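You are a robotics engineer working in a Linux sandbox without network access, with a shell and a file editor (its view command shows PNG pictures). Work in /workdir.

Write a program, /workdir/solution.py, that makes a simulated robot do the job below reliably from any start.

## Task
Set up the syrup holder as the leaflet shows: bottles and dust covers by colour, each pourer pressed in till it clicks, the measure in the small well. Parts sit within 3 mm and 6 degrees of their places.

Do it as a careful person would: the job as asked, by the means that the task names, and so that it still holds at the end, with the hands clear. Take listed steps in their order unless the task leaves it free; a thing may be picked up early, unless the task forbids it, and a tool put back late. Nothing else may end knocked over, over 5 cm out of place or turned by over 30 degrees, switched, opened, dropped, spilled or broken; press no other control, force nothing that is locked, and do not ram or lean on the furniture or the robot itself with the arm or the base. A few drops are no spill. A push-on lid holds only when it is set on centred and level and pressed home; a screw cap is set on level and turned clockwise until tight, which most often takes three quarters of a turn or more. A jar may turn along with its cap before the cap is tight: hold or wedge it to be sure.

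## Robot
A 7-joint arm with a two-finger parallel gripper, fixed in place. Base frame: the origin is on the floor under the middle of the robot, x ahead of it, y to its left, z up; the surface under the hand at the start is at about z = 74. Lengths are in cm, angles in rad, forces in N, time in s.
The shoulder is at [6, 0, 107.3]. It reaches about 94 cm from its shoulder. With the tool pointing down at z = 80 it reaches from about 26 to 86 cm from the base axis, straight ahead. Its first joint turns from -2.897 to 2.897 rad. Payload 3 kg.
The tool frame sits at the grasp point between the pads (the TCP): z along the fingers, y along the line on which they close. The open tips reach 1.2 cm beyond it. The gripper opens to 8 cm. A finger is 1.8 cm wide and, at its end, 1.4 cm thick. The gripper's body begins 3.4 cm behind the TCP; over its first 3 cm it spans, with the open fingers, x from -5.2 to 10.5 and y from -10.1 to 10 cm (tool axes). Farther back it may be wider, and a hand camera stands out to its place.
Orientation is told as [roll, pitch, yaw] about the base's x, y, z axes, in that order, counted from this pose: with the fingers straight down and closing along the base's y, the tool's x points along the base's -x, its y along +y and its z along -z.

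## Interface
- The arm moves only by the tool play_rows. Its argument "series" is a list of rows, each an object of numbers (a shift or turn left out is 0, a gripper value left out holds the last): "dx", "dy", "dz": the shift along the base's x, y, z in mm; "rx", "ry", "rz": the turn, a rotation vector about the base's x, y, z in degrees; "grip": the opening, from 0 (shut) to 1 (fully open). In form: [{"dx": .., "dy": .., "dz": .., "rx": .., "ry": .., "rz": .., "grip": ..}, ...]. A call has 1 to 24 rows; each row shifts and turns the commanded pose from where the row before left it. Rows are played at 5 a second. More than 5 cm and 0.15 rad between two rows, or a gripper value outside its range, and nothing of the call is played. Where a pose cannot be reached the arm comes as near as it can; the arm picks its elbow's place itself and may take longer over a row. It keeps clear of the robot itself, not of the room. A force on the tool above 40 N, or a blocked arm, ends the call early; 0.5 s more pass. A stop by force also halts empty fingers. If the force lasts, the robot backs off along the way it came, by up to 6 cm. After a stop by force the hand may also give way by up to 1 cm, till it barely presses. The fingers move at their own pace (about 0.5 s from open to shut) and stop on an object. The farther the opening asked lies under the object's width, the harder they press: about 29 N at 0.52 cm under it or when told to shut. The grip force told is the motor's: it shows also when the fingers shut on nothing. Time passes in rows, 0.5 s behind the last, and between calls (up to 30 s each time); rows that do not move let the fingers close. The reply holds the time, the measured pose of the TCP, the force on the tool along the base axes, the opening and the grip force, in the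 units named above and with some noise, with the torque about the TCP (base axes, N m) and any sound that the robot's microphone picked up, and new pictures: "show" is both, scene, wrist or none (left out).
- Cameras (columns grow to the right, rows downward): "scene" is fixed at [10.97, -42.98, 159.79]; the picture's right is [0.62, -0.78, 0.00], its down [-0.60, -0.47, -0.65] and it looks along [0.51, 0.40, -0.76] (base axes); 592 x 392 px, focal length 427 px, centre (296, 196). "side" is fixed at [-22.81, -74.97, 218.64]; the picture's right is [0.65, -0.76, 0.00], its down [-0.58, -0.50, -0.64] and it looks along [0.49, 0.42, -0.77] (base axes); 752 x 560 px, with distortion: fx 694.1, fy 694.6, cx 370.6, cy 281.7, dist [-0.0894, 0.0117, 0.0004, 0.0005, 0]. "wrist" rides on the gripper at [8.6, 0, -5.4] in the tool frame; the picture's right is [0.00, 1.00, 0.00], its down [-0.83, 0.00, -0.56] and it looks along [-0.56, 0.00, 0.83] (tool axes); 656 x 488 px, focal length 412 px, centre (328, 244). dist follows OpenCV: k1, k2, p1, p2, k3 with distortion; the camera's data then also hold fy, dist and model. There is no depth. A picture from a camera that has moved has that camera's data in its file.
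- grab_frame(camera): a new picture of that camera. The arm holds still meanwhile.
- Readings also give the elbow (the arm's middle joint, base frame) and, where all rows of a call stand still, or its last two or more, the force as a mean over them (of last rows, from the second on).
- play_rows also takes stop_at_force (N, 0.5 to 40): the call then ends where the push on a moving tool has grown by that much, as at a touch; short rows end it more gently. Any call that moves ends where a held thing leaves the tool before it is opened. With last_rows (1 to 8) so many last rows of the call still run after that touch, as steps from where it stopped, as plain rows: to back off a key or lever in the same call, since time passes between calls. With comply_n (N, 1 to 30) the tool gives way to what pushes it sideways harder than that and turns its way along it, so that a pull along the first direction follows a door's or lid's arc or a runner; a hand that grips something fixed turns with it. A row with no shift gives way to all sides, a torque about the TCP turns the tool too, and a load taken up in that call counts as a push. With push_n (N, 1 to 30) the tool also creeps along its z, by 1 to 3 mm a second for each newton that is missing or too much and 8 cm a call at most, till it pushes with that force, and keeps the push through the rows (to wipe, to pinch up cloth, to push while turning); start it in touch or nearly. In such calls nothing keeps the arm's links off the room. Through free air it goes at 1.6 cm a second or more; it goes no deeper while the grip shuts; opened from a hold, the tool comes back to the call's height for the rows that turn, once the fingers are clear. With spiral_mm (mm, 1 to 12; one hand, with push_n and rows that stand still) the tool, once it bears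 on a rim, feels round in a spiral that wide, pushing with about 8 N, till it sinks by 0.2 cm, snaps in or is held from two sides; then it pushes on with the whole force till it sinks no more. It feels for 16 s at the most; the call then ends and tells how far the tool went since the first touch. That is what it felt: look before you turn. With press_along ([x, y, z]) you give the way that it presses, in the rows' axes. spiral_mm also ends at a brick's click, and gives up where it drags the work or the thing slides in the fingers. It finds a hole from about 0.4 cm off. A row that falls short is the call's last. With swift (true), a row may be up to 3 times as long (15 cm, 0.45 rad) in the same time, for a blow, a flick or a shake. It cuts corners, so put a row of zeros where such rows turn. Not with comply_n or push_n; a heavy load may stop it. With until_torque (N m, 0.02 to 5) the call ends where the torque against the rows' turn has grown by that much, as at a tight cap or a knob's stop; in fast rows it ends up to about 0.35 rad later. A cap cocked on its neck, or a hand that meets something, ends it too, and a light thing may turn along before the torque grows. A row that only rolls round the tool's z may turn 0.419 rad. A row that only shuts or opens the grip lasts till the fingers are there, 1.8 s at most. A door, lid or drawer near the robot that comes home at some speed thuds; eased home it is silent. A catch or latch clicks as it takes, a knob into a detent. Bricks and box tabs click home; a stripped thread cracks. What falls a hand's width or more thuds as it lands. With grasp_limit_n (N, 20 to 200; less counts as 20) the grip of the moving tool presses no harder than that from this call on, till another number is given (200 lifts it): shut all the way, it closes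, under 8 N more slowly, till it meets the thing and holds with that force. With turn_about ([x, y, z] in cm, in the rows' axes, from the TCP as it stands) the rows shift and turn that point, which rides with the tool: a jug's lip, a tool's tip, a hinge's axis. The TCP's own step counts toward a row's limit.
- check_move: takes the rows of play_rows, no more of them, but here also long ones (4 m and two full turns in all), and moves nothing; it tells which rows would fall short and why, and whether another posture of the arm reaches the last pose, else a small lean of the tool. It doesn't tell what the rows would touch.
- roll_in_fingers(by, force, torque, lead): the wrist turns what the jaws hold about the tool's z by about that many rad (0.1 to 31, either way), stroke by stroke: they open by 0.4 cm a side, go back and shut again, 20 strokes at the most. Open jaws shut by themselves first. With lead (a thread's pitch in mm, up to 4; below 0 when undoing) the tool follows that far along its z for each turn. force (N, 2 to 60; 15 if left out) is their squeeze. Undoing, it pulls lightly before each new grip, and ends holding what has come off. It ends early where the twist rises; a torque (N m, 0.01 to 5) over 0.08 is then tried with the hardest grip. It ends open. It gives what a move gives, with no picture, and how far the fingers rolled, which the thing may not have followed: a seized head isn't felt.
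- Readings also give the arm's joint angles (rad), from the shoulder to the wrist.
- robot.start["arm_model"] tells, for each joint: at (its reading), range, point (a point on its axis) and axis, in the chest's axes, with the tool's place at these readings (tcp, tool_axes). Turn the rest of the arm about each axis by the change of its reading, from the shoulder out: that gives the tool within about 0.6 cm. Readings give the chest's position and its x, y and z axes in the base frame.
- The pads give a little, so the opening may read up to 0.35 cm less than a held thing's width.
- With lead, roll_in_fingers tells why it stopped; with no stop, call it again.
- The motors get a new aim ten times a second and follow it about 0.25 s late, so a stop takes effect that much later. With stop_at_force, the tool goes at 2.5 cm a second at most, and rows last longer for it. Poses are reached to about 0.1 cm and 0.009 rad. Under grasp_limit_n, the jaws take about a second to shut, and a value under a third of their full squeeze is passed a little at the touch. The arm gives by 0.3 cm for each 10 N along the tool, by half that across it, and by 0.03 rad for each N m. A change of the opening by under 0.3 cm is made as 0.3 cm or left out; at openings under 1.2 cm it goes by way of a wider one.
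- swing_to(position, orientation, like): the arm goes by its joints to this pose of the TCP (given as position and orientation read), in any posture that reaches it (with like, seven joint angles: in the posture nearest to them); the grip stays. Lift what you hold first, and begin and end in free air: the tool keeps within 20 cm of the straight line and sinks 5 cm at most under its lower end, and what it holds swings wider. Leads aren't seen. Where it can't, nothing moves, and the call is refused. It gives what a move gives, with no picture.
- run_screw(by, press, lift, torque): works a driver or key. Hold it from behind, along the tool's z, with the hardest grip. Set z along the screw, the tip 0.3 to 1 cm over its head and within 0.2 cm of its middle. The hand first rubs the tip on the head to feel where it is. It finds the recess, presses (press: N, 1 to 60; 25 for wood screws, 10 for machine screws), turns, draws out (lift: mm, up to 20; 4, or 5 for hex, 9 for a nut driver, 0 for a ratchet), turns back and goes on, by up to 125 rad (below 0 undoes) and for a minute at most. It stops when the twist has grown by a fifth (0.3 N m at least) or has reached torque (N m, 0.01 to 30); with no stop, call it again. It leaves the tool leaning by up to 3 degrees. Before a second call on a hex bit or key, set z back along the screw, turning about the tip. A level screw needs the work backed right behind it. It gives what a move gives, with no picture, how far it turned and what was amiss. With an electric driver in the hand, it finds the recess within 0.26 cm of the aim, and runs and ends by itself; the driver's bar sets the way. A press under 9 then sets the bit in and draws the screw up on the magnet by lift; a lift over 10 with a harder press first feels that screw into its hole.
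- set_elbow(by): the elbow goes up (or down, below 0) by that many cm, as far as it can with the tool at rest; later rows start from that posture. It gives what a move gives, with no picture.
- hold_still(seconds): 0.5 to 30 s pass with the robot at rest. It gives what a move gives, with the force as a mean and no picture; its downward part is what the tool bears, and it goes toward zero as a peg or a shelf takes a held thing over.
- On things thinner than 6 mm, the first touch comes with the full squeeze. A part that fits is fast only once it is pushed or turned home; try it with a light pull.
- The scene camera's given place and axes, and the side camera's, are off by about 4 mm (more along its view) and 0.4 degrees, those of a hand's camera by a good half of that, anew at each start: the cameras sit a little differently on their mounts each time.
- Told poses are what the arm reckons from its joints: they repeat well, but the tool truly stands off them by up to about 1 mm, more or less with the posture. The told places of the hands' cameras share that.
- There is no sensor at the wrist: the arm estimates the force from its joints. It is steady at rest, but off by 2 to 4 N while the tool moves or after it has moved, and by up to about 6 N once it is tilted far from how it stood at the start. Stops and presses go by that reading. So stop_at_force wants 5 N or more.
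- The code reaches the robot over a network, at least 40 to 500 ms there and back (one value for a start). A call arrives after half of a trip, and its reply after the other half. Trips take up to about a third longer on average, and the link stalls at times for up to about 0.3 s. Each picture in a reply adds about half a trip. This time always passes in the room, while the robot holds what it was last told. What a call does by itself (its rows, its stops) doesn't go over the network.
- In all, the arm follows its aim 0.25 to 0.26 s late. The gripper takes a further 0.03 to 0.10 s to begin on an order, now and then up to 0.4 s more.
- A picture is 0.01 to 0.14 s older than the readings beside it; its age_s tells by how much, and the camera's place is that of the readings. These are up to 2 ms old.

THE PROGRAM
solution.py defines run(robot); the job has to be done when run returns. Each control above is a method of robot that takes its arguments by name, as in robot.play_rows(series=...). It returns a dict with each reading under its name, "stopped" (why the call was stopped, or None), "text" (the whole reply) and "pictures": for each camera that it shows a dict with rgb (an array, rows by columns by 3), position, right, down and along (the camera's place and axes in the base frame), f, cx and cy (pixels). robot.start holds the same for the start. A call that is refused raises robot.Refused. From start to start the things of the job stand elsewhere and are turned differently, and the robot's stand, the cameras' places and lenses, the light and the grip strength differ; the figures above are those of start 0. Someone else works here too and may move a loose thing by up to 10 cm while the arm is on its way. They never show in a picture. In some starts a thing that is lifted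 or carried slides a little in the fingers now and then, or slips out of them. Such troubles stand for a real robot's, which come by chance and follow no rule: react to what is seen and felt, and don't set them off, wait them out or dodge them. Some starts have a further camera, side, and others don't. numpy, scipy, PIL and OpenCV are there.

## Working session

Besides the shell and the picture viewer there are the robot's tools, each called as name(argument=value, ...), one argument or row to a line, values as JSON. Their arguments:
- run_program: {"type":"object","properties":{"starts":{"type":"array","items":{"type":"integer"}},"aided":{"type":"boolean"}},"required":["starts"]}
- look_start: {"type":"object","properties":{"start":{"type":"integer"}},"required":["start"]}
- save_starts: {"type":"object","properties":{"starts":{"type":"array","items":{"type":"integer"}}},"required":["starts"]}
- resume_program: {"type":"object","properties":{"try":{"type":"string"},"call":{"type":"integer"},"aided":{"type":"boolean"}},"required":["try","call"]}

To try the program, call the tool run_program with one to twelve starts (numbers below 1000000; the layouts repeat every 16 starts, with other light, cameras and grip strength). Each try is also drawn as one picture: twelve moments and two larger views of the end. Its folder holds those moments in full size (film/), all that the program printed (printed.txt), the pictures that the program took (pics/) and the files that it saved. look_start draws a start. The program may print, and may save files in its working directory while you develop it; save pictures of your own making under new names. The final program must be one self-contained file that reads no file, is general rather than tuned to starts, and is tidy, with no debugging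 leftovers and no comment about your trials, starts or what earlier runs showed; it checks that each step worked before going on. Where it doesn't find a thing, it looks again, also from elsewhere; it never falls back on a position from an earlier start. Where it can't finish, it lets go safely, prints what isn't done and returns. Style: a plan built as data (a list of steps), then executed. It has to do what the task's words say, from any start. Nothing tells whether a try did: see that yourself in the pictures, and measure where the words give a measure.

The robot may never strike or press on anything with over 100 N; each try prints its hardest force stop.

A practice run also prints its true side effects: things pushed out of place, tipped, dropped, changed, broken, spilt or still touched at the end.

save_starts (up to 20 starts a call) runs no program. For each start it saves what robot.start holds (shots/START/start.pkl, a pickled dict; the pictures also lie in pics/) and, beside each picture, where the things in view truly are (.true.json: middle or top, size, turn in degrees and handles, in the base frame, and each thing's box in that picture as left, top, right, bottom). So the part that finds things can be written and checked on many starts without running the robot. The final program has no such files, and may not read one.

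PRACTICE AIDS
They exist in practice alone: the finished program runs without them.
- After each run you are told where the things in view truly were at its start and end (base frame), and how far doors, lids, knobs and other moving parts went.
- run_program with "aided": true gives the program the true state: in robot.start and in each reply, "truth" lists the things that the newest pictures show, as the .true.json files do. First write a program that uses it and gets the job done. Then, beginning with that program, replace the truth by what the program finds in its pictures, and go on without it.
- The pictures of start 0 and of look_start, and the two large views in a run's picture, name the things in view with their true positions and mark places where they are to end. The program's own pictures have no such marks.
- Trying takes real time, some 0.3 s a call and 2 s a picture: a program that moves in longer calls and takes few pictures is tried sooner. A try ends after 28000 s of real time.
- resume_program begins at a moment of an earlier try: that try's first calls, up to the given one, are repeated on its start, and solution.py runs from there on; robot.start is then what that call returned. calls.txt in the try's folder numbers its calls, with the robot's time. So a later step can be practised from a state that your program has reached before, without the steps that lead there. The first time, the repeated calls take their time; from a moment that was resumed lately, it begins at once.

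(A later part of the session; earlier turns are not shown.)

run_program(
  starts=[1,17,4,8],
  aided=true,
)

```text
start 1: the program ran to its end; ended at 168 s after 103 calls; force stops 0; side effects: none; picture: runs/010_start1/film.png
truly, at the start (base frame, cm): red syrup bottle middle [76.4, -22.1, 82.0], turned -149.0 degrees; red dust cover middle [52.1, -20.4, 77.9], turned 51.0 degrees; yellow syrup bottle middle [60.2, 29.4, 82.0], turned -114.0 degrees; yellow dust cover middle [57.9, -6.4, 77.9], turned -85.0 degrees; green syrup bottle middle [59.4, -21.6, 82.0], turned -103.0 degrees; green dust cover middle [48.3, -30.6, 77.9], turned 134.0 degrees; purple syrup bottle middle [79.7, 32.9, 82.0], turned 9.0 degrees; purple dust cover middle [45.8, -3.0, 77.9], turned 109.0 degrees; copper thimble measure middle [47.8, 31.7, 77.1], turned -46.0 degrees; steel pourer middle [58.6, 16.5, 75.3], turned -95.0 degrees; steel pourer middle [54.4, 12.5, 78.3], turned -90.0 degrees; steel pourer middle [45.3, 8.5, 75.3], turned -41.0 degrees; steel pourer middle [60.6, 5.0, 75.9], turned -113.0 degrees; pourer block middle [54.4, 10.0, 75.3], turned -90.0 degrees
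truly, at the end (base frame, cm): red syrup bottle middle [76.3, -22.2, 82.0], turned -150.0 degrees; red dust cover middle [52.2, -20.4, 77.9], turned 52.0 degrees; yellow syrup bottle middle [60.1, 29.4, 82.0], turned -114.0 degrees; yellow dust cover middle [56.0, -3.7, 76.9], turned -127.0 degrees; green syrup bottle middle [59.5, -21.7, 82.0], turned -103.0 degrees; green dust cover middle [48.2, -30.6, 77.9], turned 134.0 degrees; purple syrup bottle middle [79.7, 32.9, 82.0], turned 9.0 degrees; purple dust cover middle [45.8, -3.1, 77.9], turned 108.0 degrees; copper thimble measure middle [47.7, 31.7, 77.1], turned -45.0 degrees; steel pourer middle [58.6, 16.5, 75.3], turned -95.0 degrees; steel pourer middle [54.4, 12.5, 78.3], turned -90.0 degrees; steel pourer middle [45.3, 8.5, 75.3], turned -41.0 degrees; steel pourer middle [60.6, 5.0, 75.9], turned -113.0 degrees; pourer block middle [54.4, 10.0, 75.3], turned -90.0 degrees; brass spacer middle [47.7, 56.0, 78.6], turned -90.0 degrees; blue reservoir middle [39.9, 59.0, 78.2], turned -90.0 degrees
red syrup bottle a0:[0. 0 0.]t0 w5.6 a1:[0. 0 0.]t0 w5.6 a2:[0. 0 0.]t0 w5.6 a3:[0. 0 0.]t0 w5.6 l1:[0 0 0.]t0 w2.5 l2:[0  0.1 0 ]t0 w2.5 l3:[0 0 -0.]t0 w2.5 c1:[ 0 0 -0.]t0 w2.5 c2:[0 0 0.]t0 w2.5 d:[-0.1 0.1 0 ]t0 w2.5
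red dust cover a0:[0. 0 0.]t0 w5.57 a1:[0. 0 0.]t0 w5.57 a2:[0. 0 0.]t0 w5.57 a3:[0. 0 0.]t0 w5.57 l1:[0.1 0 0 ]t0 w3.1 l2:[ 0.1 0  0 ]t1 w3.1 l3:[ 0.1 0  0 ]t1 w3.1 c1:[ 0.1 0 0 ]t1 w3.1 c2:[ 0.1 0  0 ]t0 w3.1 d:[ 0.1 -0.1 0 ]t0 w3.1
yellow syrup bottle a0:[0. 0 0.]t0 w5.6 a1:[0. 0 0.]t0 w5.6 a2:[0. 0 0.]t0 w5.6 a3:[0. 0 0.]t0 w5.6 l1:[0. 0 0.]t0 w2.53 l2:[-0.1 -0.1 0 ]t0 w2.53 l3:[ 0 0 -0.]t0 w2.53 c1:[ 0 0 -0.1]t0 w2.53 c2:[0 0 -0.]t0 w2.5 d:[0 -0.1 -0.1]t0 w2.5
STOP stopped in row 4: the held thing left the tool; the commanded pose is now the measured one
yellow dust cover a0:[0. 0 0.]t0 w5.6 a1:[0. 0 0.]t0 w5.6 a2:[0. 0 0.]t0 w5.6 a3:[0. 0 0.]t0 w5.6 l1:[0  0 -0.8]t0 w3.23 l2:[ 0.1 0 -1.1]t0 w3.01 l3:[ 0  0 -1.1]t0 w3.01 c1:[ 0.1 0 -1.1]t0 w3.01 c2:[ -1.8  3.7 -18.3]t74 w0.0 STOP thud
green syrup bottle a0:[0. 0 0.]t0 w5.6 a1:[0. 0 0.]t0 w5.6 a2:[0. 0 0.]t0 w5.6 a3:[0. 0 0.]t0 w5.6 l1:[ 0.1 0  0 ]t1 w2.53 l2:[0.1 0 0 ]t1 w2.53 l3:[ 0.1 -0.1 0 ]t0 w2.53 c1:[0.1 0 0 ]t0 w2.53 c2:[ 0.1 0 0 ]t1 w2.53 d:[ 0.1 0  0 ]t0 w2.53
green dust cover a0:[0. 0 0.]t0 w5.63 a1:[0. 0 0.]t0 w5.63 a2:[0. 0 0.]t0 w5.63 a3:[0. 0 0.]t0 w5.63 l1:[0 0 0.]t0 w3.1 l2:[0 0 0.]t0 w3.1 l3:[-0.1 0  0 ]t0 w3.1 c1:[0  0.1 0 ]t0 w3.1 c2:[0 0 0.]t0 w3.1 d:[0 0  0.1]t0 w3.1
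purple dust cover a0:[0. 0 0.]t0 w5.6 a1:[0. 0 0.]t0 w5.6 a2:[0. 0 0.]t0 w5.6 a3:[0. 0 0.]t0 w5.6 l1:[0 0  0.1]t1 w3.17 l2:[0. 0 0.2]t0 w3.17 l3:[0. 0 0.1]t0 w3.17 c1:[0. 0.1 0.2]t0 w3.17 c2:[ 0 0  0.1]t0 w3.17 d:[0. 0 0.2]t0 w3.17
copper thimble measure a0:[0. 0 0.]t0 w5.57 a1:[0. 0 0.]t0 w5.57 a2:[0. 0 0.]t0 w5.57 a3:[0. 0 0.]t0 w5.57 l1:[0. 0 0.]t1 w3.49 l2:[0 0  0.1]t0 w3.49 l3:[0. 0 0.1]t0 w3.49 c1:[ 0  0.1 0 ]t0 w3.49 c2:[ 0.1 0 0 ]t0 w3.49 d:[0. 0 0.]t0 w3.49

start 17: the program ran to its end; ended at 173 s after 104 calls; force stops 0; side effects: none; picture: runs/010_start17/film.png
truly, at the start (base frame, cm): red syrup bottle middle [76.4, -22.1, 82.0], turned -149.0 degrees; red dust cover middle [52.1, -20.4, 77.9], turned 51.0 degrees; yellow syrup bottle middle [60.2, 29.4, 82.0], turned -114.0 degrees; yellow dust cover middle [57.9, -6.3, 77.9], turned -85.0 degrees; green syrup bottle middle [59.4, -21.5, 82.0], turned -103.0 degrees; green dust cover middle [48.3, -30.6, 77.9], turned 134.0 degrees; purple syrup bottle middle [79.7, 32.9, 82.0], turned 9.0 degrees; purple dust cover middle [45.8, -2.9, 77.9], turned 109.0 degrees; copper thimble measure middle [47.8, 31.7, 77.1], turned -46.0 degrees; steel pourer middle [58.6, 16.5, 75.3], turned -95.0 degrees; steel pourer middle [54.4, 12.5, 78.3], turned -90.0 degrees; steel pourer middle [45.3, 8.5, 75.3], turned -41.0 degrees; steel pourer middle [60.6, 5.0, 75.9], turned -113.0 degrees; pourer block middle [54.4, 10.0, 75.3], turned -90.0 degrees
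truly, at the end (base frame, cm): red syrup bottle middle [76.5, -22.1, 82.0], turned -150.0 degrees; red dust cover middle [52.0, -20.4, 77.9], turned 51.0 degrees; yellow syrup bottle middle [60.2, 29.3, 82.0], turned -113.0 degrees; yellow dust cover middle [58.0, -6.4, 77.9], turned -85.0 degrees; green syrup bottle middle [59.5, -21.5, 82.0], turned -102.0 degrees; green dust cover middle [48.4, -30.7, 77.9], turned 134.0 degrees; purple syrup bottle middle [79.7, 32.9, 82.0], turned 9.0 degrees; purple dust cover middle [45.7, -3.0, 77.9], turned 109.0 degrees; copper thimble measure middle [47.8, 31.7, 77.1], turned -45.0 degrees; steel pourer middle [58.6, 16.5, 75.3], turned -95.0 degrees; steel pourer middle [54.4, 12.5, 78.3], turned -90.0 degrees; steel pourer middle [45.3, 8.5, 75.3], turned -41.0 degrees; steel pourer middle [60.6, 5.0, 75.9], turned -113.0 degrees; pourer block middle [54.4, 10.0, 75.3], turned -90.0 degrees; brass spacer middle [47.7, 56.0, 78.6], turned -90.0 degrees; blue reservoir middle [39.9, 59.0, 78.2], turned -90.0 degrees
red syrup bottle a0:[0. 0 0.]t0 w5.6 a1:[0. 0 0.]t0 w5.6 a2:[0. 0 0.]t0 w5.6 a3:[0. 0 0.]t0 w5.6 l1:[0 -0.1 0 ]t0 w2.5 l2:[ 0 0 -0.]t0 w2.5 l3:[ 0 -0.1 -0.1]t1 w2.5 c1:[0 -0.1 -0.1]t0 w2.5 c2:[ 0 -0.1 -0.1]t0 w2.5 d:[ 0 0 -0.]t0 w2.5
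red dust cover a0:[0. 0 0.]t0 w5.6 a1:[0. 0 0.]t0 w5.6 a2:[0. 0 0.]t0 w5.6 a3:[0. 0 0.]t0 w5.6 l1:[ 0 -0.1 0 ]t1 w3.1 l2:[ 0.1 -0.1 0 ]t1 w3.1 l3:[ 0.1 -0.1 0 ]t0 w3.1 c1:[ 0 -0.1 0 ]t1 w3.1 c2:[0 0 0.]t1 w3.1 d:[0.1 0 0 ]t0 w3.1
yellow syrup bottle a0:[0. 0 0.]t0 w5.6 a1:[0. 0 0.]t0 w5.6 a2:[0. 0 0.]t0 w5.6 a3:[0. 0 0.]t0 w5.6 l1:[0 -0.1 0 ]t0 w2.5 l2:[0 -0.1 0.1]t1 w2.5 l3:[-0.1 0  0 ]t0 w2.5 c1:[-0.1 -0.1 0.1]t0 w2.5 c2:[0 -0.1 0 ]t0 w2.5 d:[ 0 -0.1 0 ]t0 w2.5
yellow dust cover a0:[0. 0 0.]t0 w5.6 a1:[0. 0 0.]t0 w5.6 a2:[0. 0 0.]t0 w5.6 a3:[0. 0 0.]t0 w5.6 l1:[0.1 0 0 ]t0 w3.14 l2:[ 0.1 -0.1 0.1]t0 w3.14 l3:[ 0.1 0  0.1]t0 w3.14 c1:[ 0.1 -0.1 0.1]t0 w3.14 c2:[ 0.1 0  0.1]t0 w3.14 d:[ 0.1 0  0.1]t0 w3.14
green syrup bottle a0:[0. 0 0.]t0 w5.63 a1:[0. 0 0.]t0 w5.63 a2:[0. 0 0.]t0 w5.63 a3:[0. 0 0.]t0 w5.63 l1:[ 0.1 0  0.1]t0 w2.53 l2:[ 0.1 -0.1 0.1]t0 w2.53 l3:[ 0.1 -0.1 0 ]t0 w2.53 c1:[ 0.1 -0.1 0 ]t0 w2.53 c2:[ 0.1 -0.1 0.1]t0 w2.53 d:[ 0.1 -0.1 0.1]t0 w2.53
green dust cover a0:[0. 0 0.]t0 w5.63 a1:[0. 0 0.]t0 w5.63 a2:[0. 0 0.]t0 w5.63 a3:[0. 0 0.]t0 w5.63 l1:[ 0.1 -0.1 0.1]t0 w3.1 l2:[ 0.1 -0.1 0.1]t0 w3.1 l3:[ 0 -0.1 0.1]t1 w3.1 c1:[ 0 -0.1 0.1]t1 w3.1 c2:[ 0.1 -0.1 0.1]t1 w3.1 d:[ 0.1 -0.1 0.1]t1 w3.1
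purple dust cover a0:[0. 0 0.]t0 w5.6 a1:[0. 0 0.]t0 w5.6 a2:[0. 0 0.]t0 w5.6 a3:[0. 0 0.]t0 w5.6 l1:[0 0 0.]t1 w3.14 l2:[0. 0 0.]t0 w3.14 l3:[0 -0.1 0 ]t0 w3.14 c1:[-0.1 0 0 ]t0 w3.14 c2:[0 0 0.]t1 w3.14 d:[ 0 0 -0.]t1 w3.14
copper thimble measure a0:[0. 0 0.]t0 w5.66 a1:[0. 0 0.]t0 w5.66 a2:[0. 0 0.]t0 w5.66 a3:[0. 0 0.]t0 w5.66 l1:[0 0 -0.1]t0 w3.49 l2:[ 0 -0.1 -0.1]t0 w3.49 l3:[ 0 0 -0.1]t0 w3.49 c1:[ 0 0 -0.]t0 w3.49 c2:[ 0 0 -0.]t0 w3.49 d:[ 0 -0.1 -0.1]t0 w3.49

start 4: the program ran to its end; ended at 173 s after 117 calls; force stops 0; side effects: none; picture: runs/010_start4/film.png
truly, at the start (base frame, cm): red syrup bottle middle [71.7, -35.1, 82.0], turned -110.0 degrees; red dust cover middle [39.9, -26.8, 77.9], turned -13.0 degrees; yellow syrup bottle middle [67.2, 13.2, 82.0], turned -104.0 degrees; yellow dust cover middle [49.1, -18.3, 77.9], turned -54.0 degrees; green syrup bottle middle [60.8, -39.0, 82.0], turned 45.0 degrees; green dust cover middle [53.0, -40.8, 77.9], turned -26.0 degrees; purple syrup bottle middle [71.1, 22.1, 82.0], turned 153.0 degrees; purple dust cover middle [57.3, -27.6, 77.9], turned 11.0 degrees; copper thimble measure middle [44.5, 8.2, 77.1], turned -99.0 degrees; steel pourer middle [58.0, 15.2, 75.3], turned -1.0 degrees; steel pourer middle [42.8, -6.7, 75.3], turned 88.0 degrees; steel pourer middle [39.7, 0.2, 75.3], turned -115.0 degrees; steel pourer middle [51.2, -12.1, 75.3], turned -96.0 degrees
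truly, at the end (base frame, cm): red syrup bottle middle [71.7, -35.1, 82.0], turned -109.0 degrees; red dust cover middle [40.0, -26.8, 77.9], turned -13.0 degrees; yellow syrup bottle middle [67.3, 13.3, 82.0], turned -103.0 degrees; yellow dust cover middle [49.1, -18.3, 77.9], turned -54.0 degrees; green syrup bottle middle [60.9, -38.9, 82.0], turned 45.0 degrees; green dust cover middle [53.0, -40.8, 77.9], turned -26.0 degrees; purple syrup bottle middle [71.2, 22.2, 82.0], turned 152.0 degrees; purple dust cover middle [57.4, -27.5, 77.9], turned 12.0 degrees; copper thimble measure middle [44.5, 8.3, 77.1], turned -98.0 degrees; steel pourer middle [58.0, 15.2, 75.3], turned -1.0 degrees; steel pourer middle [42.8, -6.7, 75.3], turned 88.0 degrees; steel pourer middle [39.7, 0.2, 75.3], turned -115.0 degrees; steel pourer middle [51.2, -12.1, 75.3], turned -96.0 degrees; pourer block middle [54.4, 0.0, 75.3], turned -90.0 degrees; brass spacer middle [47.7, 46.0, 78.6], turned -90.0 degrees; blue reservoir middle [39.9, 49.0, 78.2], turned -90.0 degrees
red syrup bottle a0:[0. 0 0.]t0 w5.6 a1:[0. 0 0.]t0 w5.6 a2:[0. 0 0.]t0 w5.6 a3:[0. 0 0.]t0 w5.6 l1:[ 0 0  0.1]t0 w2.55 l2:[0. 0 0.]t0 w2.55 l3:[0. 0 0.1]t0 w2.55 c1:[0. 0.1 0.1]t0 w2.55 c2:[ 0.1 0  0.1]t0 w2.55 d:[0.1 0 0.1]t0 w2.55
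red dust cover a0:[0. 0 0.]t0 w5.64 a1:[0. 0 0.]t0 w5.64 a2:[0. 0 0.]t0 w5.64 a3:[0. 0 0.]t0 w5.64 l1:[ 0.1 -0.1 0.1]t1 w3.14 l2:[ 0.1 -0.1 0 ]t1 w3.14 l3:[ 0.1 0  0.1]t0 w3.14 c1:[ 0.2 -0.1 0.1]t0 w3.14 c2:[ 0.1 -0.1 0.1]t0 w3.14 d:[ 0.1 -0.1 0.1]t0 w3.14
yellow syrup bottle a0:[0. 0 0.]t0 w5.64 a1:[0. 0 0.]t0 w5.64 a2:[0. 0 0.]t0 w5.64 a3:[0. 0 0.]t0 w5.64 l1:[ 0.1 0.1 0 ]t0 w2.55 l2:[0  0.1 0 ]t0 w2.55 l3:[ 0  0 -0.1]t0 w2.55 c1:[ 0.1 0  0 ]t1 w2.55 c2:[ 0 0 -0.]t0 w2.55 d:[ 0.1 0.1 0 ]t0 w2.55
yellow dust cover a0:[0. 0 0.]t0 w5.64 a1:[0. 0 0.]t0 w5.64 a2:[0. 0 0.]t0 w5.64 a3:[0. 0 0.]t0 w5.64 l1:[ 0.1 0  0.1]t1 w3.17 l2:[0. 0 0.1]t0 w3.17 l3:[0.1 0 0.1]t0 w3.17 c1:[0. 0 0.1]t1 w3.17 c2:[ 0 0  0.1]t0 w3.17 d:[0.1 0 0.2]t0 w3.17
green syrup bottle a0:[0. 0 0.]t0 w5.59 a1:[0. 0 0.]t0 w5.59 a2:[0. 0 0.]t0 w5.59 a3:[0. 0 0.]t0 w5.59 l1:[0. 0 0.]t0 w2.49 l2:[0 0 0.]t0 w2.49 l3:[0.1 0 0 ]t1 w2.49 c1:[ 0.1 0 0 ]t0 w2.49 c2:[0. 0 0.]t0 w2.49 d:[0.1 0 0.1]t0 w2.49
green dust cover a0:[0. 0 0.]t0 w5.59 a1:[0. 0 0.]t0 w5.59 a2:[0. 0 0.]t0 w5.59 a3:[0. 0 0.]t0 w5.59 l1:[ 0.1 0  0.1]t0 w3.12 l2:[0.1 0 0.1]t1 w3.12 l3:[0.1 0 0.1]t0 w3.12 c1:[ 0.1 0  0.1]t0 w3.12 c2:[0. 0 0.2]t0 w3.12 d:[ 0 0  0.1]t0 w3.12
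purple syrup bottle a0:[0. 0 0.]t0 w5.62 a1:[0. 0 0.]t0 w5.62 a2:[0. 0 0.]t0 w5.62 a3:[0. 0 0.]t0 w5.62 l1:[0. 0 0.]t0 w2.47 l2:[0.1 0.1 0 ]t0 w2.47 l3:[ 0.1 0  0.1]t1 w2.47 c1:[ 0  0.1 0 ]t0 w2.47 c2:[0  0.1 0 ]t0 w2.47 d:[ 0.1 0.1 0 ]t0 w2.47
purple dust cover a0:[0. 0 0.]t0 w5.57 a1:[0. 0 0.]t0 w5.57 a2:[0. 0 0.]t0 w5.57 a3:[0. 0 0.]t0 w5.57 l1:[0.1 0 0.1]t0 w3.15 l2:[0.1 0 0 ]t0 w3.15 l3:[ 0.1 0  0.1]t1 w3.15 c1:[0. 0 0.1]t0 w3.15 c2:[ 0.1 0  0 ]t0 w3.15 d:[ 0 -0.1 0.1]t1 w3.15
copper thimble measure a0:[0. 0 0.]t0 w5.57 a1:[0. 0 0.]t0 w5.57 a2:[0. 0 0.]t0 w5.57 a3:[0. 0 0.]t0 w5.57 l1:[0.1 0.1 0.1]t0 w3.4 l2:[ 0 0 0.]t1 w3.4 l3:[0. 0.1 0.1]t0 w3.4 c1:[0.1 0 0 ]t0 w3.4 c2:[0.1 0 0.1]t0 w3.4 d:[ 0 0 -0.]t1 w3.4

start 8: the program ran to its end; ended at 204 s after 117 calls; force stops 0; side effects: none; picture: runs/010_start8/film.png
truly, at the start (base frame, cm): red syrup bottle middle [72.4, -26.2, 82.0], turned 155.0 degrees; red dust cover middle [45.0, -8.1, 77.9], turned -171.0 degrees; yellow syrup bottle middle [64.6, 32.6, 82.0], turned -73.0 degrees; yellow dust cover middle [57.6, -2.3, 77.9], turned -37.0 degrees; green syrup bottle middle [56.2, -19.2, 82.0], turned 126.0 degrees; green dust cover middle [38.7, -9.0, 77.9], turned 33.0 degrees; purple syrup bottle middle [74.7, 27.4, 82.0], turned 163.0 degrees; purple dust cover middle [51.6, -6.4, 77.9], turned -89.0 degrees; copper thimble measure middle [52.7, 32.2, 77.1], turned -111.0 degrees; steel pourer middle [46.1, 19.4, 75.3], turned -120.0 degrees; steel pourer middle [57.6, 16.2, 78.3], turned -90.0 degrees; steel pourer middle [53.5, 10.6, 75.3], turned -177.0 degrees; steel pourer middle [45.7, 5.0, 75.3], turned -123.0 degrees; pourer block middle [57.6, 13.7, 75.3],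 turned -90.0 degrees
truly, at the end (base frame, cm): red syrup bottle middle [72.5, -26.2, 82.0], turned 155.0 degrees; red dust cover middle [44.9, -8.1, 77.9], turned -171.0 degrees; yellow syrup bottle middle [64.6, 32.7, 82.0], turned -73.0 degrees; yellow dust cover middle [57.7, -2.5, 77.9], turned -37.0 degrees; green syrup bottle middle [56.1, -19.1, 82.0], turned 126.0 degrees; green dust cover middle [38.7, -8.9, 77.9], turned 33.0 degrees; purple syrup bottle middle [74.7, 27.4, 82.0], turned 163.0 degrees; purple dust cover middle [51.6, -6.4, 77.9], turned -89.0 degrees; copper thimble measure middle [52.7, 32.2, 77.1], turned -112.0 degrees; steel pourer middle [46.1, 19.4, 75.3], turned -120.0 degrees; steel pourer middle [57.6, 16.2, 78.3], turned -90.0 degrees; steel pourer middle [53.5, 10.6, 75.3], turned -177.0 degrees; steel pourer middle [45.7, 5.0, 75.3], turned -123.0 degrees; pourer block middle [57.6, 13.7, 75.3], turned -90.0 degrees; blue reservoir middle [39.9, 64.0, 78.2], turned -90.0 degrees; drying ring middle [39.9, 64.0, 74.8], turned -90.0 degrees
red syrup bottle a0:[0. 0 0.]t0 w5.6 a1:[0. 0 0.]t0 w5.6 a2:[0. 0 0.]t0 w5.6 a3:[0. 0 0.]t0 w5.6 l1:[ 0.1 0.1 0 ]t0 w2.55 l2:[0. 0.1 0 ]t0 w2.55 l3:[ 0 0 -0.]t0 w2.55 c1:[ 0.1 0 0 ]t1 w2.55 c2:[ 0.1 0 0 ]t0 w2.55 d:[ 0.1 0.1 -0.1]t0 w2.55
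red dust cover a0:[0. 0 0.]t0 w5.64 a1:[0. 0 0.]t0 w5.64 a2:[0. 0 0.]t0 w5.64 a3:[0. 0 0.]t0 w5.64 l1:[0. 0.1 0.1]t0 w3.14 l2:[0. 0 0.2]t0 w3.14 l3:[0. 0.1 0.2]t1 w3.12 c1:[0. 0.1 0.2]t0 w3.12 c2:[0  0  0.2]t0 w3.12 d:[ 0 0  0.2]t0 w3.12
yellow syrup bottle a0:[0. 0 0.]t0 w5.62 a1:[0. 0 0.]t0 w5.62 a2:[0. 0 0.]t0 w5.62 a3:[0. 0 0.]t0 w5.62 l1:[-0.1 0  0 ]t1 w2.51 l2:[-0.1 0  0.1]t0 w2.51 l3:[-0.1 0.1 0 ]t0 w2.51 c1:[-0.1 0  0.1]t0 w2.51 c2:[-0.1 0 0 ]t0 w2.51 d:[0 0 0.]t0 w2.51
yellow dust cover a0:[0. 0 0.]t0 w5.6 a1:[0. 0 0.]t0 w5.6 a2:[0. 0 0.]t0 w5.6 a3:[0. 0 0.]t0 w5.6 l1:[0 0  0.1]t0 w3.17 l2:[0. 0 0.2]t1 w3.17 l3:[ 0 0  0.1]t1 w3.17 c1:[0  0  0.1]t0 w3.17 c2:[0  0  0.1]t0 w3.17 d:[0  0  0.1]t1 w3.17
green syrup bottle a0:[0. 0 0.]t0 w5.57 a1:[0. 0 0.]t0 w5.57 a2:[0. 0 0.]t0 w5.57 a3:[0. 0 0.]t0 w5.57 l1:[0  0.1 0 ]t0 w2.55 l2:[-0.1 0.1 0 ]t0 w2.55 l3:[-0.1 0.1 0 ]t0 w2.55 c1:[-0.1 0.1 -0.1]t0 w2.55 c2:[-0.1 0 0 ]t0 w2.55 d:[-0.1 0  0 ]t0 w2.55
green dust cover a0:[0. 0 0.]t0 w5.64 a1:[0. 0 0.]t0 w5.64 a2:[0. 0 0.]t0 w5.64 a3:[0. 0 0.]t0 w5.64 l1:[0. 0 0.]t0 w3.1 l2:[0. 0.1 0.1]t1 w3.1 l3:[0  0  0.1]t0 w3.1 c1:[0 0 0.]t0 w3.1 c2:[0.1 0 0 ]t0 w3.1 d:[0. 0.1 0.1]t0 w3.1
purple syrup bottle a0:[0. 0 0.]t0 w5.59 a1:[0. 0 0.]t0 w5.59 a2:[0. 0 0.]t0 w5.59 a3:[0. 0 0.]t0 w5.59 l1:[0 0 -0.]t0 w2.53 l2:[0. 0.1 0 ]t0 w2.53 l3:[ 0 0 -0.]t0 w2.53 c1:[0  0.1 0 ]t0 w2.53 c2:[0. 0.1 0 ]t0 w2.53 d:[ 0 0 -0.]t0 w2.53
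purple dust cover a0:[0. 0 0.]t0 w5.62 a1:[0. 0 0.]t0 w5.62 a2:[0. 0 0.]t0 w5.62 a3:[0. 0 0.]t0 w5.62 l1:[ 0.1 0  0.1]t0 w3.15 l2:[0.1 0 0.1]t0 w3.15 l3:[0.1 0 0 ]t0 w3.15 c1:[0. 0 0.1]t0 w3.15 c2:[0.1 0.1 0.1]t0 w3.15 d:[0.1 0.1 0.1]t0 w3.15
copper thimble measure a0:[0. 0 0.]t0 w5.64 a1:[0. 0 0.]t0 w5.64 a2:[0. 0 0.]t0 w5.64 a3:[0. 0 0.]t0 w5.64 l1:[ 0 0 -0.]t1 w3.4 l2:[0  0 -0.1]t1 w3.4 l3:[0  0.1 0 ]t0 w3.4 c1:[-0.1 0.1 -0.1]t0 w3.4 c2:[0 0 -0.]t0 w3.4 d:[0 0 -0.1]t0 w3.4
```

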